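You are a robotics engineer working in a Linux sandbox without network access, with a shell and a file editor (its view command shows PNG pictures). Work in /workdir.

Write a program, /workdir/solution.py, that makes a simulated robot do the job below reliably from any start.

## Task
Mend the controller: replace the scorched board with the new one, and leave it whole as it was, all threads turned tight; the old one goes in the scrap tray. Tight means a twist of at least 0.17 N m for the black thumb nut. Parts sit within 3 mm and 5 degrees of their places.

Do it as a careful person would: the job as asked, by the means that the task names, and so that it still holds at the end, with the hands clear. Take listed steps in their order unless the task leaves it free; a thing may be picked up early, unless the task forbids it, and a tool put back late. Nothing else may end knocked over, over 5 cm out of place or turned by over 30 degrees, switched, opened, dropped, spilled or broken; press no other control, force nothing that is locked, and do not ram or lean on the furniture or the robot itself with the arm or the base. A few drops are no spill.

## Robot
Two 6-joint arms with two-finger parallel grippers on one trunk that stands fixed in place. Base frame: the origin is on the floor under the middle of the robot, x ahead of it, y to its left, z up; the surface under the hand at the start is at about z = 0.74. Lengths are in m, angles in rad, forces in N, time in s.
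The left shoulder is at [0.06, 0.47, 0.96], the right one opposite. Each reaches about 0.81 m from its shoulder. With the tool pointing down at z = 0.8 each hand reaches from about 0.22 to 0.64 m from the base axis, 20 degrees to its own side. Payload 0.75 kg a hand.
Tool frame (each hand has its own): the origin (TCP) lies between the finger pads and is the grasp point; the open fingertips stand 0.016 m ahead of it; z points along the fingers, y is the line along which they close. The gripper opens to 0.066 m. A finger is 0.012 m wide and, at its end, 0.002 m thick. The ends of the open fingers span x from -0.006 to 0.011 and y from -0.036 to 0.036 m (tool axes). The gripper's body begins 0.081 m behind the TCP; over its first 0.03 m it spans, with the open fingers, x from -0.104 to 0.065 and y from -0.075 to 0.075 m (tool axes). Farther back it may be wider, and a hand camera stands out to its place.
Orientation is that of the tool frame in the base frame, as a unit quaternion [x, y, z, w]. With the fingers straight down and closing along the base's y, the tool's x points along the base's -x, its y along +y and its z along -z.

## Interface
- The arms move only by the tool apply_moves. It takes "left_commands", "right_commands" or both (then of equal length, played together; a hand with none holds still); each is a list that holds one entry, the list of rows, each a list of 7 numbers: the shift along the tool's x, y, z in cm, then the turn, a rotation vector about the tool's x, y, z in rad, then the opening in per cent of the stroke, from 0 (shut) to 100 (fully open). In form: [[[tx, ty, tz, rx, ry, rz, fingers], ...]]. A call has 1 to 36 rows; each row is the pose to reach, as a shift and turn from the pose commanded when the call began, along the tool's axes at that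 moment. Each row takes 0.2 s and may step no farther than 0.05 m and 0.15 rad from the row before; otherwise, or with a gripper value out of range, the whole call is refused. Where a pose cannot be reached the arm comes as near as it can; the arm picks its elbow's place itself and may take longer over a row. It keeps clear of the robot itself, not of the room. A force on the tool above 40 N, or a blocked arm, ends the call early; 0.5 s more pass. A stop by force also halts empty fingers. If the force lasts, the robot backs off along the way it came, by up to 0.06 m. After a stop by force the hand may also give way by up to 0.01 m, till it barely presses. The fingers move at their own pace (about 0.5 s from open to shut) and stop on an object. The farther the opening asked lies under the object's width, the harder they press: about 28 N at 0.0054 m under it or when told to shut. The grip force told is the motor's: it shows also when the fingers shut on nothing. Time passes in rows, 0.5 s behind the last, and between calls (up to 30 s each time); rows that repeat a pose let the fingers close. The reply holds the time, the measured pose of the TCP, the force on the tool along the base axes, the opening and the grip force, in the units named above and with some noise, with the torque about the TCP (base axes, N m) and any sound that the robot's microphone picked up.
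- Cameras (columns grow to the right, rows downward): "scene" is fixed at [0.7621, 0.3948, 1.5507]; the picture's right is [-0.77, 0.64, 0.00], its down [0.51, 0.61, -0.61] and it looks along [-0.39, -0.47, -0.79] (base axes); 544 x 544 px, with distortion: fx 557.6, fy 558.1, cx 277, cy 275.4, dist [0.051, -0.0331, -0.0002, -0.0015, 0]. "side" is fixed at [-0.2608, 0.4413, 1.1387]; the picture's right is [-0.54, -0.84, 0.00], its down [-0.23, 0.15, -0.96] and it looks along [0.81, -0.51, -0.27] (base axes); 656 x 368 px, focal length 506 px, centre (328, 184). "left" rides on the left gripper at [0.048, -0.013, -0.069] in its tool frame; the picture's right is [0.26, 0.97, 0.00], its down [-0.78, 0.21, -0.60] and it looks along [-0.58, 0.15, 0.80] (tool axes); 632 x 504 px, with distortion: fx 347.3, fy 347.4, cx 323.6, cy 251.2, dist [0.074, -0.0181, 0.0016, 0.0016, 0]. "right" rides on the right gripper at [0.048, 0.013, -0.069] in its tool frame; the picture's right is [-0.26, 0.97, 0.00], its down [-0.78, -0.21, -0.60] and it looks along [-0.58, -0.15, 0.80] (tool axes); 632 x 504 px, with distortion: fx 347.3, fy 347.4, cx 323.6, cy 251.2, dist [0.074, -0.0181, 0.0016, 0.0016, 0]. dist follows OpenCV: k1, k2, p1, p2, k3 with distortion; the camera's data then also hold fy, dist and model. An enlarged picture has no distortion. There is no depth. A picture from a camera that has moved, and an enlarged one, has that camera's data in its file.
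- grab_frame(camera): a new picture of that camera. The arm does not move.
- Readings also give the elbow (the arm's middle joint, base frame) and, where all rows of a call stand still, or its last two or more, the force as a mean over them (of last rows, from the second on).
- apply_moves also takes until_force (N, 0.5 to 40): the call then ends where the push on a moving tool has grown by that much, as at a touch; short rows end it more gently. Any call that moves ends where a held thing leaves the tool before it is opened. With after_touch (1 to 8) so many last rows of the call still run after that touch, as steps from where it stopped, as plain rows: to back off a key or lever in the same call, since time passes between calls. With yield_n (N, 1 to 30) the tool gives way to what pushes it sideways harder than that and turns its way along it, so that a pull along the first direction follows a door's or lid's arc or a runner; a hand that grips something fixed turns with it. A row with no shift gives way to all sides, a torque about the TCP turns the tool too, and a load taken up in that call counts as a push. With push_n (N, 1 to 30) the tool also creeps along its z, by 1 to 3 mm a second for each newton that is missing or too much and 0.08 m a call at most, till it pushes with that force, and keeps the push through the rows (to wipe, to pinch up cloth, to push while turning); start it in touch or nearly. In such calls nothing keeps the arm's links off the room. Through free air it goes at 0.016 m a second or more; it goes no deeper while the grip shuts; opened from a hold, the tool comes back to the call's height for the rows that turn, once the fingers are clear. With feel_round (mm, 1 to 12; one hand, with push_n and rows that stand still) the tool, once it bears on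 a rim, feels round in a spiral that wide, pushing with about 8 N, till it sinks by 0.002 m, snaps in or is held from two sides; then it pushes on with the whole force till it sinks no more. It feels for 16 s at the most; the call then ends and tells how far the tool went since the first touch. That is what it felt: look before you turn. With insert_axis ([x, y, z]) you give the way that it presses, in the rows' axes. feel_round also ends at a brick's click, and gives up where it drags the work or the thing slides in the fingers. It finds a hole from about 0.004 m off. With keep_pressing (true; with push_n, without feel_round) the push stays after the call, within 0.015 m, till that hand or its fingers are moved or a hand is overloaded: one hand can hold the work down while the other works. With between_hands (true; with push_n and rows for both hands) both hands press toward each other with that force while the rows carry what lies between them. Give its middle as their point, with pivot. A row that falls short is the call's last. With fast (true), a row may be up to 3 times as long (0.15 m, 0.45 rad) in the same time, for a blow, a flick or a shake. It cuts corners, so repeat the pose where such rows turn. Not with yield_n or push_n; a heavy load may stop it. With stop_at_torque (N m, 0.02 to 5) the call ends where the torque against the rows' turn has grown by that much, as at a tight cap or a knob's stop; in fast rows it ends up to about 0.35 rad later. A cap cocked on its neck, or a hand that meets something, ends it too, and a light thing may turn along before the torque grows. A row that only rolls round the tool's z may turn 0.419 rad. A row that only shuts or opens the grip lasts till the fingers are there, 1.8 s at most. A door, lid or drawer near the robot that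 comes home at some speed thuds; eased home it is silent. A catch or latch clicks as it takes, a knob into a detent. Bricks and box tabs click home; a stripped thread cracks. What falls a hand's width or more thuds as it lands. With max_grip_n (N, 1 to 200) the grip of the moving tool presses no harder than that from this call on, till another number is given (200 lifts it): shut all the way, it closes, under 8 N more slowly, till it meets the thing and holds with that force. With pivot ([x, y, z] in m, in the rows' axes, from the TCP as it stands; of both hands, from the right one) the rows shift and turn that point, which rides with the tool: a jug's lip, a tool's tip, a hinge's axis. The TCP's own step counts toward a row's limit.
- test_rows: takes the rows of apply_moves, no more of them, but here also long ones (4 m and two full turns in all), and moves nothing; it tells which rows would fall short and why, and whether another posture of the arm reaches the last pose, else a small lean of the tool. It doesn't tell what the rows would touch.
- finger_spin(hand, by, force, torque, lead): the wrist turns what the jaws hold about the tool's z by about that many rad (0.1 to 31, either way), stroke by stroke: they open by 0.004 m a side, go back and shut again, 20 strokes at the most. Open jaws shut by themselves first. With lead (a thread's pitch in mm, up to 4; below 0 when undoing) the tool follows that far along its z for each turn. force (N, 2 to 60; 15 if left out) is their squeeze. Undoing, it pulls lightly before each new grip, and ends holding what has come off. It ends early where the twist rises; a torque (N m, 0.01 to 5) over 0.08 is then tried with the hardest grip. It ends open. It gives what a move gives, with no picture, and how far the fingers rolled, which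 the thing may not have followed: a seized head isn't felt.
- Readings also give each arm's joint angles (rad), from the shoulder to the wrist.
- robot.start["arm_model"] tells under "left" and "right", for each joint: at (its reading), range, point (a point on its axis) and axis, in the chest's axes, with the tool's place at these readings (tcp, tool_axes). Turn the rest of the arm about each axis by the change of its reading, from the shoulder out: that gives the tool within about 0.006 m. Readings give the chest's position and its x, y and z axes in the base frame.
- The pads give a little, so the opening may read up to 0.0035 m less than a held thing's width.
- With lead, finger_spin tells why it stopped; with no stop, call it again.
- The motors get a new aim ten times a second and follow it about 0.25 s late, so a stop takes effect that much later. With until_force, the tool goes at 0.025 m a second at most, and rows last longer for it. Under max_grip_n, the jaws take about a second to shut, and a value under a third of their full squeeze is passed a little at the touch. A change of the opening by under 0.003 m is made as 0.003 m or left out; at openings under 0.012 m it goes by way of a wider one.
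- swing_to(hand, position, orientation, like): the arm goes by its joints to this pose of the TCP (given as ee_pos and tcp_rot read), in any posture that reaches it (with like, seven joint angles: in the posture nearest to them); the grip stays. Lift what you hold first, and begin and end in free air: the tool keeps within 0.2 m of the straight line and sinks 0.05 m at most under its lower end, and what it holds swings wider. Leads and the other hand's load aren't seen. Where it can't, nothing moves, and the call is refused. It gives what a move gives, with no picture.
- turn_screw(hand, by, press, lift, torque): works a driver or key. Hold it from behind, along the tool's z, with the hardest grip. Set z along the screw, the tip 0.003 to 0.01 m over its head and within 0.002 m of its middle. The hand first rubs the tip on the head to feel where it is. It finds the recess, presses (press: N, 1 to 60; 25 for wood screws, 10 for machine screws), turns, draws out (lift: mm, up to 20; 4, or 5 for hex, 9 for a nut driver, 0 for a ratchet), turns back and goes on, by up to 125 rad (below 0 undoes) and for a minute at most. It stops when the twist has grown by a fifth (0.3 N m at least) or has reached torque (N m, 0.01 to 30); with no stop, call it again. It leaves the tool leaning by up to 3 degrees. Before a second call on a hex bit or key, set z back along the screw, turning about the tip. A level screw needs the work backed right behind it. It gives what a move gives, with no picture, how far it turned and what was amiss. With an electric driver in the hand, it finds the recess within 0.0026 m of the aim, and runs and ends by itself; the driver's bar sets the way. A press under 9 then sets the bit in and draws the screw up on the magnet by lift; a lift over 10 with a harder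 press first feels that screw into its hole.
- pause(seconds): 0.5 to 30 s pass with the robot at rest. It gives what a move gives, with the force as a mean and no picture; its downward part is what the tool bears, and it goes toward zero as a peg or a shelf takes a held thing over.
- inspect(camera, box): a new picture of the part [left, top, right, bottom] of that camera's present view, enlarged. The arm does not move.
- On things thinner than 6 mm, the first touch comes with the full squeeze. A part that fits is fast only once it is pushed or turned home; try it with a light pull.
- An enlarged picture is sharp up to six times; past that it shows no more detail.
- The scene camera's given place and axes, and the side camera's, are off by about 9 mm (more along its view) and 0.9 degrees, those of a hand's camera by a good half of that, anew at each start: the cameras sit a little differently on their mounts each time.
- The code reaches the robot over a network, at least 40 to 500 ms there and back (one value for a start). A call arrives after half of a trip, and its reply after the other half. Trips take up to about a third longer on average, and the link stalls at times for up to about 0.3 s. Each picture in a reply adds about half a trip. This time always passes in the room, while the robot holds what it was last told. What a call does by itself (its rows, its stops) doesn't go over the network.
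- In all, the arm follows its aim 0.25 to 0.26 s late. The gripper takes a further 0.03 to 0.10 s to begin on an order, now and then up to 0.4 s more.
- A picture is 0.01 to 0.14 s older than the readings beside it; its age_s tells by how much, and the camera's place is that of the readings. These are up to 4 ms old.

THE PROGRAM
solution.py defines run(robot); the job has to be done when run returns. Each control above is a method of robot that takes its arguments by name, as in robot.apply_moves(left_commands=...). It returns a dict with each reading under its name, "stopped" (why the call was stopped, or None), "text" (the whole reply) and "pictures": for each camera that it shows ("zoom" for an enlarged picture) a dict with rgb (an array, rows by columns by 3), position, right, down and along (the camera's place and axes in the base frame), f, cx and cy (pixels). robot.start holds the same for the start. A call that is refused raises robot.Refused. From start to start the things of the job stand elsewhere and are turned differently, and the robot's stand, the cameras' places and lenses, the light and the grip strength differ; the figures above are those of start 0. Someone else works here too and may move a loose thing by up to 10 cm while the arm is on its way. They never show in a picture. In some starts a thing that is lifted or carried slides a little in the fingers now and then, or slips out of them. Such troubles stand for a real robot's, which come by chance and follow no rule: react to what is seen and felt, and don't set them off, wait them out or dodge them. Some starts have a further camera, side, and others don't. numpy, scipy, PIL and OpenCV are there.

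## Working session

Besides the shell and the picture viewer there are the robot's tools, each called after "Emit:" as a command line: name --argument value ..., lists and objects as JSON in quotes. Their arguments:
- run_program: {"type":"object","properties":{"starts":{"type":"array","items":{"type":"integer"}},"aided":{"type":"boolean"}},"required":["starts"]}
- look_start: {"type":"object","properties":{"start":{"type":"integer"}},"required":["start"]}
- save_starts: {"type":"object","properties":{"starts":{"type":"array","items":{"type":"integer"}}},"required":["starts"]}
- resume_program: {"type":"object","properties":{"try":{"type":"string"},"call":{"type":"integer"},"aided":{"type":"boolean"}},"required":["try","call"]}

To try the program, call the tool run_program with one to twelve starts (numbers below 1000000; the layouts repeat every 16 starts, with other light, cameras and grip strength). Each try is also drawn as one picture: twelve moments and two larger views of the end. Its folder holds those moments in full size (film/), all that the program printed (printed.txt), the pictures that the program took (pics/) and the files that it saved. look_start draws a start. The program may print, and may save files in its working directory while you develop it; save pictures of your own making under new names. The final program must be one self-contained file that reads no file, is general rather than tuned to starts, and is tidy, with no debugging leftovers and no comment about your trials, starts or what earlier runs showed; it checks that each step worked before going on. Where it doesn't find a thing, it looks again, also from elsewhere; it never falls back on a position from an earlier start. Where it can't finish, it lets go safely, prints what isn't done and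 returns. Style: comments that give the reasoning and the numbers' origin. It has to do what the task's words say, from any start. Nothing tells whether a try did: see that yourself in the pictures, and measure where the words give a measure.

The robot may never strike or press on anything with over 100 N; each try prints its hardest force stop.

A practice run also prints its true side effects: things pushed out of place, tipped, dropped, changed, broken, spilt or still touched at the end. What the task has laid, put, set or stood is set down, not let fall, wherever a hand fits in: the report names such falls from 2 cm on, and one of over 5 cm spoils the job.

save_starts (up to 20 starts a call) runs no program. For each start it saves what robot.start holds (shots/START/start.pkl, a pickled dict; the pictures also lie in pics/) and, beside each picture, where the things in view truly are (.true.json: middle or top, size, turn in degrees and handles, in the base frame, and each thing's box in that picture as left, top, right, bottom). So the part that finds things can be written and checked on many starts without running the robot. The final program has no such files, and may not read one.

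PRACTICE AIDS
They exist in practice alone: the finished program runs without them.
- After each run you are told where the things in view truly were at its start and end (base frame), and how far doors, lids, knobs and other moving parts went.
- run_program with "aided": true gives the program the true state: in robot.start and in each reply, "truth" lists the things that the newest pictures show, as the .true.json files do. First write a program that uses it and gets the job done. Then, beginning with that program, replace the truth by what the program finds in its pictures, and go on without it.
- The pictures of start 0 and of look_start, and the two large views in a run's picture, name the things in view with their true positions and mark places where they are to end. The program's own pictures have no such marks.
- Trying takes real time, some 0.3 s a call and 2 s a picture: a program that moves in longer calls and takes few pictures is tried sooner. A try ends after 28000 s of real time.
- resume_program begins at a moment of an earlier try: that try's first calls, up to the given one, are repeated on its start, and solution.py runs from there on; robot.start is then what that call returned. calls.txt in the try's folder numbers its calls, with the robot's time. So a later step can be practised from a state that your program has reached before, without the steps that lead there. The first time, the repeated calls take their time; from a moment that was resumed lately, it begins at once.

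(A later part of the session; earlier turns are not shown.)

Emit:
run_program --starts '[0,1,2,3,4,5]'

```text
start 0: the program ran to its end; ended at 579 s after 248 calls; force stops 0; side effects: none; picture: runs/044_start0/film.png
truly, at the start (base frame, m): controller base middle [0.443, -0.081, 0.78], turned -23.0 degrees; fan hood middle [0.443, -0.081, 0.791], turned -23.0 degrees; board middle [0.493, -0.225, 0.773], turned -54.0 degrees; black thumb nut middle [0.385, -0.056, 0.821], turned -23.0 degrees; black thumb nut middle [0.501, -0.105, 0.821], turned -23.0 degrees; scrap top [0.445, 0.23, 0.744], turned -90.0 degrees; scrap tray middle [0.445, 0.23, 0.754], turned -90.0 degrees; card rest middle [0.491, -0.222, 0.751], turned -54.0 degrees; controller leaflet middle [0.716, -0.065, 0.873], turned -78.0 degrees
truly, at the end (base frame, m): controller base middle [0.352, -0.058, 0.78], turned -88.0 degrees; fan hood middle [0.418, -0.28, 0.78], turned -1.0 degrees; board middle [0.351, -0.027, 0.781], turned -88.0 degrees; board middle [0.352, -0.058, 0.781], turned -88.0 degrees; board middle [0.493, -0.225, 0.773], turned -54.0 degrees; black thumb nut middle [0.349, -0.218, 0.749], turned 108.0 degrees; black thumb nut middle [0.283, -0.315, 0.747], turned -111.0 degrees; scorched board middle [0.354, -0.09, 0.781], turned -88.0 degrees; scrap top [0.445, 0.23, 0.744], turned -90.0 degrees; card rest middle [0.491, -0.222, 0.751], turned -54.0 degrees; label middle [0.443, 0.6, 0.815], turned -90.0 degrees; scrap tray middle [0.445, 0.23, 0.754], turned -90.0 degrees; label feeder middle [0.476, 0.6, 0.777], turned -90.0 degrees
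FAILED at step 4

start 1: the program ran to its end; ended at 478 s after 217 calls; force stops 0; side effects: none; picture: runs/044_start1/film.png
truly, at the start (base frame, m): controller base middle [0.309, -0.042, 0.78], turned -54.0 degrees; fan hood middle [0.309, -0.042, 0.791], turned -54.0 degrees; board middle [0.463, -0.153, 0.773], turned -77.0 degrees; black thumb nut middle [0.272, 0.009, 0.821], turned -54.0 degrees; black thumb nut middle [0.345, -0.093, 0.821], turned -54.0 degrees; scrap top [0.445, 0.23, 0.744], turned -90.0 degrees; card rest middle [0.462, -0.149, 0.751], turned -77.0 degrees; scrap tray middle [0.445, 0.23, 0.754], turned -90.0 degrees; controller leaflet middle [0.685, -0.123, 0.873], turned -72.0 degrees
truly, at the end (base frame, m): controller base middle [0.301, -0.092, 0.78], turned -91.0 degrees; fan hood middle [0.341, -0.459, 0.773], turned -30.0 degrees; board middle [0.301, -0.06, 0.781], turned -91.0 degrees; board middle [0.463, -0.153, 0.773], turned -77.0 degrees; black thumb nut middle [0.428, -0.113, 0.747], turned -118.0 degrees; black thumb nut middle [0.28, -0.331, 0.747], turned -152.0 degrees; scorched board middle [0.3, -0.124, 0.781], turned -91.0 degrees; scrap top [0.445, 0.23, 0.744], turned -90.0 degrees; card rest middle [0.462, -0.149, 0.751], turned -77.0 degrees; label middle [0.443, 0.6, 0.815], turned -90.0 degrees; scrap tray middle [0.445, 0.23, 0.754], turned -90.0 degrees; label feeder middle [0.476, 0.6, 0.777], turned -90.0 degrees
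truly, parts that move: mailer right inner wall turns from 90 (shut) to 0 (open) degrees: 0 at the start, 0 to 0 on the way, 0 at the end
FAILED at step 4

start 2: the program ran to its end; ended at 2160 s after 676 calls; force stops 2, the hardest at 49 N; side effects: none; picture: runs/044_start2/film.png
truly, at the start (base frame, m): controller base middle [0.412, -0.073, 0.78], turned -60.0 degrees; fan hood middle [0.412, -0.073, 0.791], turned -60.0 degrees; board middle [0.254, -0.2, 0.773], turned -95.0 degrees; black thumb nut middle [0.381, -0.019, 0.821], turned -60.0 degrees; black thumb nut middle [0.444, -0.128, 0.821], turned -60.0 degrees; scrap top [0.395, 0.23, 0.744], turned -90.0 degrees; scrap tray middle [0.395, 0.23, 0.754], turned -90.0 degrees; card rest middle [0.254, -0.197, 0.751], turned -95.0 degrees; controller leaflet middle [0.653, -0.087, 0.873], turned -88.0 degrees
truly, at the end (base frame, m): controller base middle [0.293, -0.038, 0.78], turned -83.0 degrees; fan hood middle [0.373, -0.313, 0.777], turned -180.0 degrees; board middle [0.29, -0.008, 0.781], turned -83.0 degrees; board middle [0.293, -0.039, 0.781], turned -83.0 degrees; board middle [0.254, -0.2, 0.773], turned -95.0 degrees; black thumb nut middle [0.523, -0.374, 0.747], turned 135.0 degrees; black thumb nut middle [0.374, 0.094, 0.751], turned -134.0 degrees; scorched board middle [0.297, -0.071, 0.781], turned -83.0 degrees; scrap top [0.395, 0.23, 0.744], turned -90.0 degrees; scrap tray middle [0.395, 0.23, 0.754], turned -90.0 degrees; label middle [0.393, 0.6, 0.815], turned -90.0 degrees; label feeder middle [0.426, 0.6, 0.777], turned -90.0 degrees
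truly, parts that move: mailer right inner wall turns from 90 (shut) to 0 (open) degrees: 0 at the start, 0 to 0 on the way, 0 at the end; mailer right wall top turns from 90 (shut) to 0 (open) degrees: 0 at the start, 0 to 0 on the way, 0 at the end; mailer right outer wall turns from 90 (shut) to 0 (open) degrees: -0 at the start, -0 to -0 on the way, -0 at the end; mailer right front ear turns from 90 (shut) to 0 (open) degrees: -0 at the start, -0 to -0 on the way, -0 at the end; mailer right back ear turns from 90 (shut) to 0 (open) degrees: 0 at the start, 0 to 0 on the way, 0 at the end; mailer right lid wing turns from 90 (shut) to 0 (open) degrees: 0 at the start, 0 to 0 on the way, 0 at the end; mailer lid turns from 90 (shut) to 0 (open) degrees: -0 at the start, -0 to -0 on the way, -0 at the end; mailer tuck flap turns from 90 (shut) to 0 (open) degrees: -0 at the start, -0 to -0 on the way, -0 at the end
FAILED at step 5

start 3: the program ran to its end; ended at 1055 s after 478 calls; force stops 0; side effects: none; picture: runs/044_start3/film.png
truly, at the start (base frame, m): controller base middle [0.405, -0.108, 0.78], turned -152.0 degrees; fan hood middle [0.405, -0.108, 0.791], turned -152.0 degrees; board middle [0.393, -0.283, 0.773], turned -110.0 degrees; black thumb nut middle [0.46, -0.078, 0.821], turned -152.0 degrees; black thumb nut middle [0.349, -0.137, 0.821], turned -152.0 degrees; scrap top [0.445, 0.18, 0.744], turned -90.0 degrees; card rest middle [0.394, -0.28, 0.751], turned -110.0 degrees; scrap tray middle [0.445, 0.18, 0.754], turned -90.0 degrees; controller leaflet middle [0.67, -0.116, 0.873], turned -74.0 degrees
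truly, at the end (base frame, m): controller base middle [0.3, -0.073, 0.78], turned -89.0 degrees; fan hood middle [0.428, -0.078, 0.777], turned 91.0 degrees; board middle [0.3, -0.042, 0.781], turned -89.0 degrees; board middle [0.3, -0.074, 0.781], turned -89.0 degrees; board middle [0.393, -0.283, 0.773], turned -110.0 degrees; black thumb nut middle [0.266, -0.288, 0.747], turned -107.0 degrees; black thumb nut middle [0.278, -0.213, 0.747], turned 16.0 degrees; scorched board middle [0.301, -0.106, 0.781], turned -89.0 degrees; scrap top [0.445, 0.18, 0.744], turned -90.0 degrees; card rest middle [0.394, -0.28, 0.751], turned -110.0 degrees; label middle [0.443, 0.55, 0.815], turned -90.0 degrees; scrap tray middle [0.445, 0.18, 0.754], turned -90.0 degrees; label feeder middle [0.476, 0.55, 0.777], turned -90.0 degrees; controller leaflet middle [0.67, -0.116, 0.873], turned -74.0 degrees

start 4: the program ran to its end; ended at 1054 s after 539 calls; force stops 1, the hardest at 41 N; side effects: none; picture: runs/044_start4/film.png
truly, at the start (base frame, m): controller base middle [0.444, 0.057, 0.78], turned -93.0 degrees; fan hood middle [0.444, 0.057, 0.791], turned -93.0 degrees; board middle [0.467, -0.112, 0.773], turned -110.0 degrees; black thumb nut middle [0.446, 0.12, 0.821], turned -93.0 degrees; black thumb nut middle [0.441, -0.006, 0.821], turned -93.0 degrees; scrap top [0.495, 0.28, 0.744], turned -90.0 degrees; scrap tray middle [0.495, 0.28, 0.754], turned -90.0 degrees; card rest middle [0.468, -0.109, 0.751], turned -110.0 degrees; controller leaflet middle [0.631, -0.095, 0.873], turned -88.0 degrees
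truly, at the end (base frame, m): controller base middle [0.299, -0.008, 0.78], turned -90.0 degrees; fan hood middle [0.364, -0.241, 0.777], turned -120.0 degrees; board middle [0.299, 0.023, 0.781], turned -90.0 degrees; board middle [0.299, -0.009, 0.781], turned -90.0 degrees; board middle [0.467, -0.112, 0.773], turned -110.0 degrees; black thumb nut middle [0.475, -0.285, 0.747], turned 104.0 degrees; black thumb nut middle [0.42, -0.016, 0.747], turned 75.0 degrees; scrap top [0.495, 0.28, 0.744], turned -90.0 degrees; card rest middle [0.468, -0.109, 0.751], turned -110.0 degrees; controller leaflet middle [0.631, -0.095, 0.873], turned -88.0 degrees; scrap tray middle [0.495, 0.28, 0.754], turned -90.0 degrees; label feeder middle [0.526, 0.65, 0.777], turned -90.0 degrees

start 5: the program ran to its end; ended at 499 s after 214 calls; force stops 0; side effects: none; picture: runs/044_start5/film.png
truly, at the start (base frame, m): controller base middle [0.311, -0.047, 0.78], turned -66.0 degrees; fan hood middle [0.311, -0.047, 0.791], turned -66.0 degrees; board middle [0.425, -0.197, 0.773], turned -97.0 degrees; black thumb nut middle [0.285, 0.011, 0.821], turned -66.0 degrees; black thumb nut middle [0.336, -0.105, 0.821], turned -66.0 degrees; scrap top [0.395, 0.23, 0.744], turned -90.0 degrees; scrap tray middle [0.395, 0.23, 0.754], turned -90.0 degrees; card rest middle [0.425, -0.194, 0.751], turned -97.0 degrees; controller leaflet middle [0.635, 0.075, 0.873], turned -105.0 degrees
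truly, at the end (base frame, m): controller base middle [0.314, -0.036, 0.78], turned -89.0 degrees; fan hood middle [0.314, -0.037, 0.791], turned -89.0 degrees; board middle [0.425, -0.197, 0.773], turned -97.0 degrees; black thumb nut middle [0.337, -0.161, 0.747], turned 87.0 degrees; black thumb nut middle [0.243, -0.119, 0.747], turned -67.0 degrees; scrap top [0.395, 0.23, 0.744], turned -90.0 degrees; label middle [0.393, 0.6, 0.815], turned -90.0 degrees; label feeder middle [0.426, 0.6, 0.777], turned -90.0 degrees; scrap tray middle [0.395, 0.23, 0.754], turned -90.0 degrees; card rest middle [0.425, -0.194, 0.751], turned -97.0 degrees; controller leaflet middle [0.635, 0.075, 0.873], turned -105.0 degrees
truly, parts that move: mailer right inner wall turns from 90 (shut) to 0 (open) degrees: 0 at the start, 0 to 0 on the way, 0 at the end
FAILED at step 4
```

```bash
cd /workdir; cat > dev/sum2 <<'E'
#!/bin/bash
cd /workdir; for d in $(ls -d runs/*/ | tail -${1:-4}); do echo "## $d $(grep -E '^=== ' $d/log.txt | tail -1)"; grep -nE "Trying|located|take |parking 2 F|Upset|Trouble|Error|STOP.*(force|left the|block)|Not done" $d/log.txt | grep -v "forced drop" | sed -E 's/ 740.0 \| 0.0 0.0//; s/\] \[.*//' | cut -c1-${2:-110} | tr '\n' ';'; echo; done
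E
chmod +x dev/sum2; dev/sum2 6
```

```text
## runs/044_start0/ === step 4 lift off the hood call 185 t 390.2 cpu 41
81:  located left nut 52 [348.0 -220.1 740.0 | -0.0 -0.0 -136.3];125:  located right nut 180 [279.4 -316.3 -0.1];175:    raise Trouble(f"the {thing.name} isn't found");176:<run_path>.Trouble: the hood isn't found;
## runs/044_start1/ === step 4 lift off the hood call 164 t 331.5 cpu 35
69:  located left nut 180 [430.8 -111.2 -0.1];110:  located right nut 180 [284.0 -330.2 -0.2];158:    raise Trouble(f"the {thing.name} isn't found");159:<run_path>.Trouble: the hood isn't found;
## runs/044_start2/ === extra right nut 397 874.0 cpu 93
111:  located right nut 52 [423.1 -217.8 166.8];129:  located hood 180 [436.9 -223.0 -32.0];136:  take right hood 180 0.0 [436.7 -223.2 -32.4;148:  located hood 90 [459.1 -351.3 -29.5];155:  take right hood 90 0 [458.3 -351.7 -29.5;166:  located hood 90 [418.1 -350.0 -0.1];173:  take right hood 90 0.0 [417.2 -350.1 0.1;178:Trying again, since the hood isn't seen in the fingers.;181:Trying again, since the hood isn't seen in the fingers.;184:Trying again, since the hood isn't seen in the fingers.;192:  located hood 0 [372.7 -398.3 -2.3];199:  take right hood 0 0.0 [372.2 -398.2 -2.2;217:  take right hood 0 0.0 [371.8 -335.5 -30.0;238:  take right left nut 0 0.016 [402.8 -216.1 0.3;250:  located left nut 0 [523.6 -363.6 -89.9];257:  take right left nut 0 0.0 [523.0 -363.6 -89.8;267:Trying again, since the right nut isn't where it was.;274:  STOP 427 stopped in row 7 (right hand): the force on the tool passed its limit at 44 N (the readings are;275:Trying again, since the right hand was stopped in row 7 (right hand): the force on the tool passed its lim;281:  STOP 467 stopped in row 6 (right hand): the force on the tool passed its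 limit at 49 N (the readings are;282:Trying again, since the right hand was stopped in row 6 (right hand): the force on the tool passed its lim;328:    raise Trouble(f"the {thing.name} isn't found");329:<run_path>.Trouble: the right nut isn't found;
## runs/044_start3/ === extra done [0, 0, 0] 478 1053.9 cpu 126
76:  located left nut 0 [333.7 -353.6 178.9];123:  located right nut 180 [282.8 -207.3 0.0];141:  located hood 90 [422.2 -80.8 78.6];152:  take right hood 90 0.016 [422.3 -80.8 78.7;163:  located hood 90 [494.3 -349.8 740.0 | -0.0 -0.0 -119.8];172:  take right hood 90 0.0 [491.8 -352.4 740.0 | -0.0 -0.0 -120.4;183:  located hood 0 [457.5 -94.6 -86.9];190:  take right hood 0 0.0 [457.0 -94.5 -86.9;194:  STOP 281 stopped in row 5 (right hand): the held thing left the tool; the commanded pose is now the meas;195:Trying again, since the right hand was stopped in row 5 (right hand): the held thing left the tool; the co;201:  located hood 0 [430.4 -80.1 -89.4];208:  take right hood 0 0.0 [430.2 -80.1 -89.3;223:  take right left nut 0 0.0 [333.2 -353.6 179.0;242:  take right right nut 180 0 [283.2 -207.7 -0.2;253:  located right nut 180 [267.0 -214.2 -0.2];266:  take right right nut 180 0.0 [267.1 -214.3 -0.2;276:  located right nut 90 [263.7 -370.4 -1.3];285:  take right right nut 90 0.0 [264.4 -371.1 -1.1;296:  located right nut 0 [511.3 -220.3 30.0];303:  take right right nut 0 0.0 [509.9 -220.8 30.2;315:  located hood 0 [431.3 -80.8 740.0 | -0.0 -0.0 -90.1];320:  located left nut 0 [268.3 -289.9 -0.2];325:  located right nut 0 [281.9 -213.1 89.9];
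## runs/044_start4/ === extra done [0, 0, 0] 539 1053.8 cpu 145
70:  located left nut 0 [402.9 -30.7 -30.3];115:  located right nut 0 [281.2 -177.1 -0.4];136:  located hood 180 [262.1 -264.3 -89.5];143:  take right hood 180 0.0 [260.4 -265.1 -89.4;154:  located hood 90 [355.7 -228.4 740.0 | -0.0 -0.0 -90.5];167:  take right hood 90 0 [354.7 -228.3 740.0 | -0.0 -0.0 -90.5;178:  located hood 90 [356.7 -229.4 740.0 | -0.0 -0.0 -120.0];185:  take right hood 90 0.0 [354.7 -229.9 740.0 | -0.0 -0.0 -120.2;190:Trying again, since the hood isn't seen in the fingers.;193:Trying again, since the hood isn't seen in the fingers.;196:Trying again, since the hood isn't seen in the fingers.;198:  STOP 304 stopped in row 6 (right hand): the held thing left the tool; the commanded pose is now the meas;199:Trying again, since the right hand was stopped in row 6 (right hand): the held thing left the tool; the co;205:  located hood 90 [356.9 -285.7 -4.1];216:  take right hood 90 0 [356.2 -286.2 -4.1;227:  located hood 90 [357.9 -228.3 740.0 | -0.0 -0.0 -119.5];234:  take right hood 90 0.0 [355.5 -228.9 740.0 | -0.0 -0.0 -119.8;239:Trying again, since the hood isn't seen in the fingers.;242:Trying again, since the hood isn't seen in the fingers.;245:Trying again, since the hood isn't seen in the fingers.;248:  STOP 374 stopped in row 7 (right hand): the force on the tool passed its limit at 41 N (the readings are;249:Trying again, since the right hand was stopped in row 7 (right hand): the force on the tool passed its lim;257:  located hood 0 [361.5 -239.0 175.9];264:  take right hood 0 0.0 [360.8 -240.9 176.1;287:  take right left nut 0 0.0 [403.3 -31.1 -30.1;291:  STOP 458 stopped in row 5 (right hand): the held thing left the tool; the commanded pose is now the meas;292:Trying again, since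 the right hand was stopped in row 5 (right hand): the held thing left the tool; the co;298:  located left nut 0 [458.6 -289.8 -29.9];309:  take right left nut 0 0.0 [458.6 -289.5 -29.7;324:  take right right nut 0 0.0 [281.4 -178.0 -0.4;336:  located hood 0 [364.3 -243.1 740.0 | -0.0 -0.0 -119.5];341:  located left nut 0 [475.3 -286.8 -0.1];346:  located right nut 0 [419.3 -15.1 -29.9];
## runs/044_start5/ === step 4 lift off the hood call 156 t 343.4 cpu 36
71:  located left nut 0 [337.6 -161.1 -0.3];113:  located right nut 180 [242.5 -121.4 0.5];122:  STOP 169 stopped in row 7 (right hand): the held thing left the tool; the commanded pose is now the meas;123:Trying again, since the right hand was stopped in row 7 (right hand): the held thing left the tool; the co;160:    raise Trouble(f"the {thing.name} isn't found");161:<run_path>.Trouble: the hood isn't found;
```

```bash
cd /workdir; ls; wc -l src/*; cat dev/mk2.sh; cat dev/x_drop.py; df -h . | tail -1
```

```text
__pycache__
dev
old
pics
runs
shots
solution.py
src
start0
    72 src/a_geo.py
   385 src/b_vis.py
   160 src/c_models.py
   283 src/d_arm.py
    58 src/e_world.py
   241 src/f_cell.py
   289 src/g_hands.py
   782 src/h_job.py
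  2270 total
#!/bin/bash
# usage: mk2.sh [run_dir step [until [extra.py]]]
cd /workdir; R=None; [ -n "$1" ] && [ "$1" != - ] && { R="'/workdir/runs/$1/ck$2.pkl'"; grep -E "=== (step|end) $2 " runs/$1/log.txt; }
( cat src/[a-h]_*.py dev/dbg2.py; echo "RESUME=$R; UNTIL=${3:-None}"; [ -n "$4" ] && cat dev/$4 ) > solution.py; python3 -m py_compile solution.py
_set_down=Cell.set_down;DROPPED=set()
def set_down(job,hand,place):
    part=hand.held
    if isinstance(part,Part) and part.name not in DROPPED:
        DROPPED.add(part.name);rng=np.random.default_rng(int(abs(hand.pose[0,3])*1e7))
        heights=job.chart.heights(job.standing())
        for k in range(200):
            lean=rng.uniform(45,85)*DEG*rng.choice([-1,1]) if part is job.hood else rng.uniform(20,80)*DEG*rng.choice([-1,1])
            t=raised(place,rng.uniform(0.07,0.13))@pose(turn=rot(EX*lean))@inv(hand.grasp)
            if job.comfort(hand,t,heights,STROKE)>0.012: break
        else: t=raised(place,0.1)@inv(hand.grasp)
        job.travel(hand,t);hand.grip(STROKE);hand.grip(0);print('FORCED',part.name,'%.0f'%(lean/DEG),k)
        raise Upset('forced drop')
    _set_down(job,hand,place)
Cell.set_down=set_down
def extra(job):
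    for part in (job.hood,*job.nuts):
        def step(): job.fetch(part);job.park(job.right)
        print('=== extra',part.name,CALLS[0],job.robot.t,'cpu %.0f'%time.process_time());_attempt(job,step)
    for part in (job.hood,*job.nuts):
        part.lost=True;job.locate(part)
    print('=== extra done',[p.tilt for p in (job.hood,*job.nuts)],CALLS[0],job.robot.t,'cpu %.0f'%time.process_time())
/dev/vda        252G   24G   58G  29% /
```

```bash
cd /workdir; cat src/a_geo.py src/b_vis.py
```

```text
from contextlib import suppress
from functools import cached_property
from itertools import product

import cv2
import numpy as np
from scipy.spatial import ConvexHull
from scipy.spatial.transform import Rotation

MM = 1e-3
DEG = np.pi / 180
EX, EY, EZ = np.eye(3)


# ---------------------------------------------------------------------------
# Poses: 4 x 4 matrices; a twist is a shift (m) and a rotation vector (rad).
# ---------------------------------------------------------------------------

def rot(vector):
    return cv2.Rodrigues(np.asarray(vector, float))[0]


def rotvec(matrix):
    return Rotation.from_matrix(matrix[:3, :3]).as_rotvec()


def pose(place=(0, 0, 0), turn=np.eye(3)):
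    result = np.eye(4)
    result[:3, :3], result[:3, 3] = turn, place
    return result


def flat(x, y, z, yaw=0.0):
    return pose((x, y, z), rot(EZ * yaw))


def raised(p, height):
    return pose(EZ * height) @ p


def inv(p):
    return pose(-p[:3, :3].T @ p[:3, 3], p[:3, :3].T)


def carry(p, points):
    return np.asarray(points, float) @ p[:3, :3].T + p[:3, 3]


def from_twist(twist):
    return pose(twist[:3], rot(twist[3:]))


def to_twist(p):
    return np.r_[p[:3, 3], rotvec(p)]


def yaw_of(p):
    return np.arctan2(p[1, 0], p[0, 0])


def wrap(angle):
    return (angle + np.pi) % (2 * np.pi) - np.pi


def norm(vector):
    return float(np.linalg.norm(vector))


def unit(vectors):
    vectors = np.asarray(vectors, float)
    return vectors / np.maximum(np.linalg.norm(vectors, axis=-1, keepdims=True), 1e-12)


# ---------------------------------------------------------------------------
# Seeing: the edges of a part's model are laid onto the edges in a picture.
# ---------------------------------------------------------------------------

class Picture:
    """A picture freed of distortion, with the camera's pose as the robot tells it."""

    def __init__(self, data):
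        self.f = np.array([data["f"], data.get("fy", data["f"])], float)
        self.c = np.array([data["cx"], data["cy"]], float)
        rgb = np.ascontiguousarray(data["rgb"], np.uint8)
        if np.any(data.get("dist", 0)):
            lens = np.array([[self.f[0], 0, self.c[0]], [0, self.f[1], self.c[1]], [0, 0, 1]])
            u, v = cv2.initUndistortRectifyMap(lens, np.array(data["dist"], float), None, lens,
                                               rgb.shape[1::-1], cv2.CV_32FC1)
            rows = np.flatnonzero(((v >= 0) & (v <= rgb.shape[0] - 1)).all(1))
            columns = np.flatnonzero(((u >= 0) & (u <= rgb.shape[1] - 1)).all(0))
            filled = np.ix_(rows, columns)
            rgb = cv2.remap(rgb, u[filled], v[filled], cv2.INTER_CUBIC,
                            borderMode=cv2.BORDER_REPLICATE)
            self.c -= columns[0], rows[0]
        self.rgb = rgb
        self.size = np.array(rgb.shape[1::-1])
        u, _, v = np.linalg.svd(np.array([data["right"], data["down"], data["along"]], float).T)
        self.told = pose(data["position"], u @ v)
        # Brightness and two colour differences. The colours count double, since the pale
        # green hood differs from the grey bench in little else.
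        r, g, b = np.moveaxis(rgb.astype(np.float32), 2, 0)
        level = 180 / max(np.percentile(g, 75), 60)
        grey = cv2.GaussianBlur((r + 2 * g + b) / 4, (0, 0), 0.7)
        tints = [cv2.GaussianBlur(t, (0, 0), 1.2) for t in (2 * g - r - b, r - b)]
        self.tones = (np.dstack([grey, *tints]) * level).astype(np.float32)
        self.answers = {}

    def project(self, points):
        """Pixels of points given in the camera's axes."""
        return points[..., :2] / np.maximum(points[..., 2:], 1e-3) * self.f + self.c

    def rays(self, pixels):
        pixels = np.asarray(pixels, float)
        return np.concatenate([(pixels - self.c) / self.f, np.ones(pixels.shape[:-1] + (1,))], -1)

    def holds(self, pixels, margin=3):
        return np.all((pixels >= margin) & (pixels <= self.size - 1 - margin), axis=-1)

    def sample(self, pixels, image=None):
        image = self.tones if image is None else image
        where = np.ascontiguousarray(pixels, np.float32).reshape(len(pixels), -1, 2)
        values = cv2.remap(image, where, None, cv2.INTER_LINEAR, borderMode=cv2.BORDER_REPLICATE)
        return values.reshape(pixels.shape[:-1] + image.shape[2:])

    def edge_maps(self, cell):
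        """Coarse maps, one for each of 16 directions, of how well a step runs that way.

        Maps 0 to 15 want it lighter ahead, 16 to 23 take either sign. The mean over the
        directions is taken off, so that clutter such as print earns nothing.
        """
        if cell not in self.answers:
            smooth = cv2.GaussianBlur(self.tones, (0, 0), 0.3 * cell)
            dx, dy = (cv2.Sobel(smooth, cv2.CV_32F, *way) / 8 for way in ((1, 0), (0, 1)))
            whole = np.sum(dx ** 2 + dy ** 2, 2) + 1e-6
            block = np.ones((cell + 1, cell + 1), np.uint8)
            signed, plain = [None] * 16, []
            for k in range(8):
                change = dx * np.float32(np.cos(k * np.pi / 8)) + dy * np.float32(np.sin(k * np.pi / 8))
                power = np.sum(change ** 2, 2)
                worth = (power / whole) ** 4 * power / (power + 2.5 ** 2)
                for slot, side in ((k, change[..., 0] > 0), (k + 8, change[..., 0] <= 0)):
                    signed[slot] = cv2.dilate(worth * side, block)[::cell, ::cell]
                plain.append(np.maximum(signed[k], signed[k + 8]))
            signed, plain = np.array(signed), np.array(plain)
            self.answers[cell] = np.concatenate([signed - signed.mean(0), plain - plain.mean(0)])
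        return self.answers[cell]

    @cached_property
    def colours(self):
        """Maps from 0 to 1 of a few colours. Most of the lighter half of a picture is the
        grey bench, so that serves as the white balance."""
        rgb = cv2.GaussianBlur(self.rgb.astype(np.float32), (0, 0), 1.5) + 1
        rgb /= np.median(rgb[rgb[..., 1] >= 0.6 * np.percentile(rgb[..., 1], 90)], axis=0)
        r, g, b = np.moveaxis(rgb, 2, 0)
        light = rgb.mean(2)
        green, yellow = (g - (r + b) / 2) / light, ((r + g) / 2 - b) / light
        tint = np.hypot(green, 0.5 * yellow)
        return {"dark": ramp(light, 0.7, 0.5) * ramp(tint, 0.25, 0.15),
                "sage": ramp(green, 0.02, 0.045) * ramp(tint, 0.22, 0.14) * ramp(light, 0.35, 0.5),
                "green": ramp((g - r) / light, 0.12, 0.25) * ramp(green, 0.1, 0.18),
                "yellow": ramp(yellow, 0.08, 0.2) * ramp((r - g) / light, -0.02, 0.02),
                "grey": ramp(tint, 0.055, 0.035) * ramp(light, 0.5, 0.65)}


def ramp(values, nothing, full):
    return np.clip((values - nothing) / (full - nothing), 0, 1)


def half_spaces(corners):
    return np.unique(ConvexHull(corners).equations.round(7), axis=0)


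def hidden(solids, eye, points, slack=0.4 * MM):
    """Which points lie behind any of the convex solids, seen from the eye."""
    result = np.zeros(len(points), bool)
    way = points - eye
    for planes in solids:
        room = -(planes[:, :3] @ eye + planes[:, 3] + slack)
        rate = way @ planes[:, :3].T
        cross = room / np.where(np.abs(rate) < 1e-12, 1e-12, rate)
        enter = np.where(rate < 0, cross, 0).max(1)
        leave = np.where(rate >= 0, cross, 1).min(1)
        result |= np.maximum(enter, 0) < np.minimum(leave, 1)
    return result


class Shape:
    """Points on the edges of a rigid part, and the solids that may hide them. Given in mm.

    A tone says whether a piece is darker (-1) or lighter (+1) than what lies behind it.
    """

    def __init__(self):
        self.rows, self.posts, self.solids = np.zeros((0, 15)), [], []

    def add(self, points, tangent, face, other_face, tone, weight, mark=False):
        """An edge between two faces, or (mark) the border of a patch on the first of them."""
        rows = np.empty((len(points), 15))
        rows[:, :3], rows[:, 3:6] = np.asarray(points) * MM, unit(tangent)
        rows[:, 6:9], rows[:, 9:12], rows[:, 12:] = face, other_face, (tone, weight, mark)
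        self.rows = np.vstack([self.rows, rows])

    def line(self, a, b, face, other_face, tone=0, weight=1.0, step=3.0, mark=False, trim=1.0):
        a, b = np.array(a, float), np.array(b, float)
        length = norm(b - a)
        trim = min(trim / length, 0.3)
        count = max(2, int(length / step + 0.37))
        share = trim + (1 - 2 * trim) * (np.arange(count)[:, None] + 0.5) / count
        self.add(a + share * (b - a), b - a, face, other_face, tone, weight, mark)

    def box(self, low, high, tone=0, weight=1.0, step=3.0, trim=1.0, skip=(), upright=1.0):
        """A block, without the edges of the faces in skip; upright weighs its upright edges."""
        ends = np.array([low, high], float)
        self.hull([(x, y, z) for x in ends[:, 0] for y in ends[:, 1] for z in ends[:, 2]])
        for k in np.flatnonzero(weight * np.array([1, 1, upright])):
            i, j = (k + 1) % 3, (k + 2) % 3
            for m in (0, 1):
                for n in (0, 1):
                    if "-+"[m] + "xyz"[i] not in skip and "-+"[n] + "xyz"[j] not in skip:
                        span = ends.copy()
                        span[:, i], span[:, j] = ends[m, i], ends[n, j]
                        self.line(*span, np.eye(3)[i] * (2 * m - 1), np.eye(3)[j] * (2 * n - 1),
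                                  tone, weight * (upright if k == 2 else 1), step, trim=trim)

    def hull(self, corners):
        self.solids.append(half_spaces(np.array(corners, float) * MM))

    def ring(self, centre, radius, face=EZ, tone=0, weight=1.0, count=24, mark=False):
        """The rim of a round face, or (mark) a round patch."""
        first = unit(np.cross(face, EX if abs(face[0]) < 0.9 else EY))
        angle = np.arange(count)[:, None] * 2 * np.pi / count
        out = np.cos(angle) * first + np.sin(angle) * np.cross(face, first)
        points = np.array(centre) + radius * out
        if weight:
            self.add(points, np.cross(face, out), face, out, tone, weight, mark)
        return points

    def post(self, x, y, radius, bottom, top, tone=0, weight=1.0, rims=(1, 1), step=2.0):
        """An upright cylinder; its outline depends on where it is seen from."""
        self.hull(np.vstack([self.ring((x, y, bottom), radius, -EZ, tone, weight * rims[0]),
                             self.ring((x, y, top), radius, EZ, tone, weight * rims[1])])[::2])
        count = max(2, int((top - bottom) / step + 0.37))
        heights = bottom + (top - bottom) * (np.arange(count) + 1) / (count + 1)
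        if weight:
            self.posts += [(x * MM, y * MM, z * MM, *EZ, radius * MM, tone, weight) for z in heights]

    def join(self, other, at=np.eye(4), edges=True):
        if edges:
            rows = other.rows.copy()
            rows[:, :3] = carry(at, rows[:, :3])
            for k in (3, 6, 9):
                rows[:, k:k + 3] = rows[:, k:k + 3] @ at[:3, :3].T
            self.rows = np.vstack([self.rows, rows])
            self.posts += [(*carry(at, p[:3]), *(at[:3, :3] @ p[3:6]), *p[6:]) for p in other.posts]
        self.solids += [planes @ inv(at) for planes in other.solids]
        return self

    def edges(self, eye):
        """Per point: place, tangent, the way out of the piece, tone, weight, facing the eye."""
        place, tangent, face, other = (self.rows[:, k:k + 3] for k in (0, 3, 6, 9))
        tone, weight, mark = self.rows[:, 12], self.rows[:, 13], self.rows[:, 14] > 0
        sight = unit(eye - place)
        first, second = np.sum(sight * face, 1), np.sum(sight * other, 1)
        facing = np.where(mark, first > 0.2, np.maximum(first, second) > 0.03)
        outline = mark | (np.minimum(first, second) < 0)
        # A crease beside a face seen edge-on would be mixed up with the outline next to it.
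        facing &= outline | (np.minimum(first, second) > 0.1)
        out = np.where(mark[:, None], other, face + other)
        parts = [place, tangent, out, tone * outline, weight * np.where(outline, 1, 0.5), facing]
        if self.posts:
            posts = np.array(self.posts)
            centre, axis, radius = posts[:, :3], posts[:, 3:6], posts[:, 6:7]
            way = np.cross(np.cross(axis, eye - centre), axis)
            cos = np.minimum(radius / np.linalg.norm(way, axis=1, keepdims=True), 1)
            aslant = np.abs(np.sum(unit(eye - centre) * axis, 1)) < 0.97
            for side in (-1, 1):
                out = cos * unit(way) + side * np.sqrt(1 - cos ** 2) * np.cross(axis, unit(way))
                more = [centre + radius * out, axis, out, posts[:, 7], posts[:, 8], aslant]
                parts = [np.concatenate(pair) for pair in zip(parts, more)]
        return parts


class Trace:
    """The edge points of a shape that show in a picture, given the shape's pose in the camera."""

    def __init__(self, picture, shape, seen, screens=()):
        self.picture = picture
        eye = inv(seen)[:3, 3]
        place, tangent, out, tone, weight, keep = shape.edges(eye)
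        points = carry(seen, place)
        keep = keep & (points[:, 2] > 0.02) & picture.holds(picture.project(points))
        keep[keep] = ~hidden(shape.solids, eye, place[keep])
        keep[keep] = ~hidden(screens, np.zeros(3), points[keep], -0.7 * MM)
        self.index = np.flatnonzero(keep)
        self.place, self.tone, self.weight = place[keep], tone[keep], weight[keep]
        self.pixels = picture.project(points[keep])
        self.along = unit(picture.project(carry(seen, self.place + tangent[keep] * 1e-4)) - self.pixels)
        normal = self.along[:, ::-1] * (1, -1)
        outward = picture.project(carry(seen, self.place + out[keep] * 1e-4)) - self.pixels
        self.normal = normal * np.where(np.sum(normal * outward, 1) < 0, -1, 1)[:, None]

    def steps(self, reach):
        """The strength of the picture's step at each pixel across each edge point."""
        across = np.arange(-reach - 1.5, reach + 2)
        grid = (self.pixels[:, None, None] + across[:, None, None] * self.normal[:, None, None]
                + np.array([-2, 0, 2])[:, None] * self.along[:, None, None])
        change = np.diff(self.picture.sample(grid).mean(2), axis=1)
        size = np.linalg.norm(change, axis=2)
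        return np.where(change[:, :, 0] * self.tone[:, None] > 0, 0, size)

    def match(self, reach):
        """How far across each point the likeliest edge lies (px), and how clear it is (0 to 1)."""
        size = self.steps(reach)
        middle = size[:, 1:-1]
        offset = np.arange(-reach, reach + 1)
        peak = (middle >= size[:, :-2]) & (middle > size[:, 2:])
        merit = peak * middle / (middle + 8) * np.exp(-(offset / reach) ** 2)
        best, row = merit.argmax(1), np.arange(len(size))
        a, b, c = size[row, best], size[row, best + 1], size[row, best + 2]
        shift = offset[best] + np.clip(0.5 * (a - c) / np.minimum(a - 2 * b + c, -1e-6), -0.5, 0.5)
        return shift, (merit[row, best] > 0) * b ** 2 / (b ** 2 + 3.0 ** 2)

    def slide(self, reach, cell):
        """The shift in the picture, within reach pixels, that lays most points on edges."""
        maps = self.picture.edge_maps(cell)
        span = int(np.ceil(reach / cell))
        total = np.zeros((2 * span + 1, 2 * span + 1), np.float32)
        way = np.round(np.arctan2(self.normal[:, 1], self.normal[:, 0]) * 8 / np.pi).astype(int)
        slot = np.where(self.tone == 0, 16 + way % 8, (way + 8 * (self.tone > 0)) % 16)
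        spots = np.round(self.pixels / cell).astype(int) - span
        for k, (u, v), weight in zip(slot, spots, self.weight):
            part = maps[k, max(v, 0):v + 2 * span + 1, max(u, 0):u + 2 * span + 1]
            total[max(-v, 0):, max(-u, 0):][:part.shape[0], :part.shape[1]] += weight * part
        v, u = np.unravel_index(total.argmax(), total.shape)
        return total[v, u], (np.array([u, v]) - span) * cell


def spread(shift, turn):
    """A pose's covariance from its spreads along and about the axes (one number, or three)."""
    return np.diag(np.r_[np.ones(3) * shift, np.ones(3) * turn] ** 2)


class Fit:
    """A shape's pose in a picture's camera, refined on the edges.

    The guess counts as a measurement too, with the given covariance in the shape's own axes:
    that settles whatever the visible edges leave open.
    """

    def __init__(self, picture, shape, guess, doubt, screens=(), begin=None, reach=6):
        self.picture = picture
        self.seen = guess if begin is None else begin
        firmness = np.linalg.inv(doubt)
        self.count, self.share, self.doubt = 0, 0.0, doubt
        for width in [reach, reach, (reach + 3) // 2, 3, 3, 2, 2]:
            self.trace = trace = Trace(picture, shape, self.seen, screens)
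            if len(trace.place) < 12:
                self.count, self.share = 0, 0.0
                break
            shift, clear = trace.match(width)
            rates = self.rates(trace)
            back = to_twist(inv(self.seen) @ guess)
            step = np.zeros(6)
            for scale in (0.6, 0.35, 0.25):
                # Neighbouring points share their errors, so each counts as good to 1 px only.
                weight = clear * trace.weight / (1 + ((shift - rates @ step) / (scale * width)) ** 2) ** 2
                self.doubt = np.linalg.inv(rates.T @ (rates * weight[:, None]) + firmness)
                step = self.doubt @ (rates.T @ (weight * shift) + firmness @ back)
            self.seen = self.seen @ from_twist(step)
            # From very near, the models' own errors count for more than a pixel.
            near = 0.35 * MM * picture.f[0] / carry(self.seen, trace.place)[:, 2]
            self.hits = (np.abs(shift - rates @ step) < np.maximum(near, 0.9)) & (clear > 0.3)
            self.count = int(self.hits.sum())
            self.share = float(np.average(self.hits, weights=trace.weight))

    def rates(self, trace):
        """Pixels across each edge point for each part of a twist of the shape."""
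        points = carry(self.seen, trace.place)
        push = trace.normal * self.picture.f / points[:, 2:]
        push = np.c_[push, -np.sum(push * points[:, :2], 1) / points[:, 2]] @ self.seen[:3, :3]
        return np.c_[push, np.cross(trace.place, push)]

    @property
    def merit(self):
        return self.count * self.share

    def share_of(self, colour, points):
        """How much of a colour the picture shows at points (mm) in the shape's axes."""
        pixels = self.picture.project(carry(self.seen, np.array(points) * MM))
        return float(self.picture.sample(pixels, self.picture.colours[colour].astype(np.float32)).mean())


def ladder(reach, step):
    """Up to seven values, a step apart, that cover a reach either side of zero."""
    count = min(round(reach / step), 3)
    return np.arange(-count, count + 1) * step


def slid(picture, shape, guess, slack, doubt, screens):
    """A guess slid across the view, by slack (m) at most, to where its edges fit best, and a score."""
    trace = Trace(picture, shape, guess, screens)
    if len(trace.place) < 12:
        return -np.inf, guess
    middle = trace.place.mean(0)
    reach = slack * picture.f[0] / carry(guess, middle)[2]
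    score, shift = trace.slide(reach, 2 if reach < 40 else 3)
    # The covariance tells whether the part has more likely shifted or the camera swung.
    goal, twist = picture.project(carry(guess, middle)) + shift, np.zeros(6)
    for _ in range(2):
        spots = np.array([picture.project(carry(guess @ from_twist(twist + nudge), middle))
                          for nudge in np.vstack([np.zeros(6), 1e-5 * np.eye(6)])])
        rates = (spots[1:] - spots[0]).T / 1e-5
        twist = twist + doubt @ rates.T @ np.linalg.solve(rates @ doubt @ rates.T, goal - spots[0])
    return score / np.sqrt(trace.weight.sum()), guess @ from_twist(twist)


def seek(picture, shape, guesses, slack, doubt, screens=(), keep=3):
    """The best fit near any of the guesses, which may be off across the view by slack (m)."""
    found = [slid(picture, shape, guess, slack, doubt, screens) for guess in guesses]
    if slack > 0.01:
        # A part that has slid that far shows other faces, so the best few slide again.
        found.sort(key=lambda item: -item[0])
        found = [slid(picture, shape, guess, slack / 3, doubt, screens) for _, guess in found[:3 * keep]]
    found.sort(key=lambda item: -item[0])
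    return max((Fit(picture, shape, guess, doubt, screens) for _, guess in found[:keep]), key=lambda fit: fit.merit)


def blind_spots(picture, screens):
    """The pixels that the screens cover."""
    grid = np.stack(np.meshgrid(*(np.arange(2, size, 4) for size in picture.size)), -1)
    covered = hidden(screens, np.zeros(3), picture.rays(grid.reshape(-1, 2)), -1.5 * MM)
    return cv2.resize(covered.reshape(grid.shape[:2]).astype(np.float32), tuple(picture.size))


def scan(picture, camera, marks, places, yaws, screens=()):
    """The likeliest few of the given places and yaws for a thing that stands on the bench.

    Its marks are points (mm), listed under the colour that they should show. Each colour has
    to be there; a mark out of sight counts as half met.
    """
    blind, view = blind_spots(picture, screens), inv(camera)
    feet = carry(view, places).astype(np.float32)
    scores = np.ones((len(yaws), len(places)))
    for colour, points in marks.items():
        image = (picture.colours[colour] * (1 - blind) + 0.5 * blind).astype(np.float32)
        for row, yaw in enumerate(yaws):
            offsets = np.array(points) * MM @ (view[:3, :3] @ rot(EZ * yaw)).T
            pixels = picture.project(feet[:, None] + offsets.astype(np.float32))
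            scores[row] *= np.where(picture.holds(pixels), picture.sample(pixels, image), 0.5).mean(1)
    scores **= 1 / len(marks)
    found = []
    while len(found) < 4 and scores.max() > 0.6:
        row, column = np.unravel_index(scores.argmax(), scores.shape)
        found.append(flat(*places[column], yaws[row]))
        scores[np.ix_(np.abs(np.sin(yaws - yaws[row])) < 0.3,
                      np.linalg.norm(places - places[column], axis=1) < 0.025)] = 0
    return found
```

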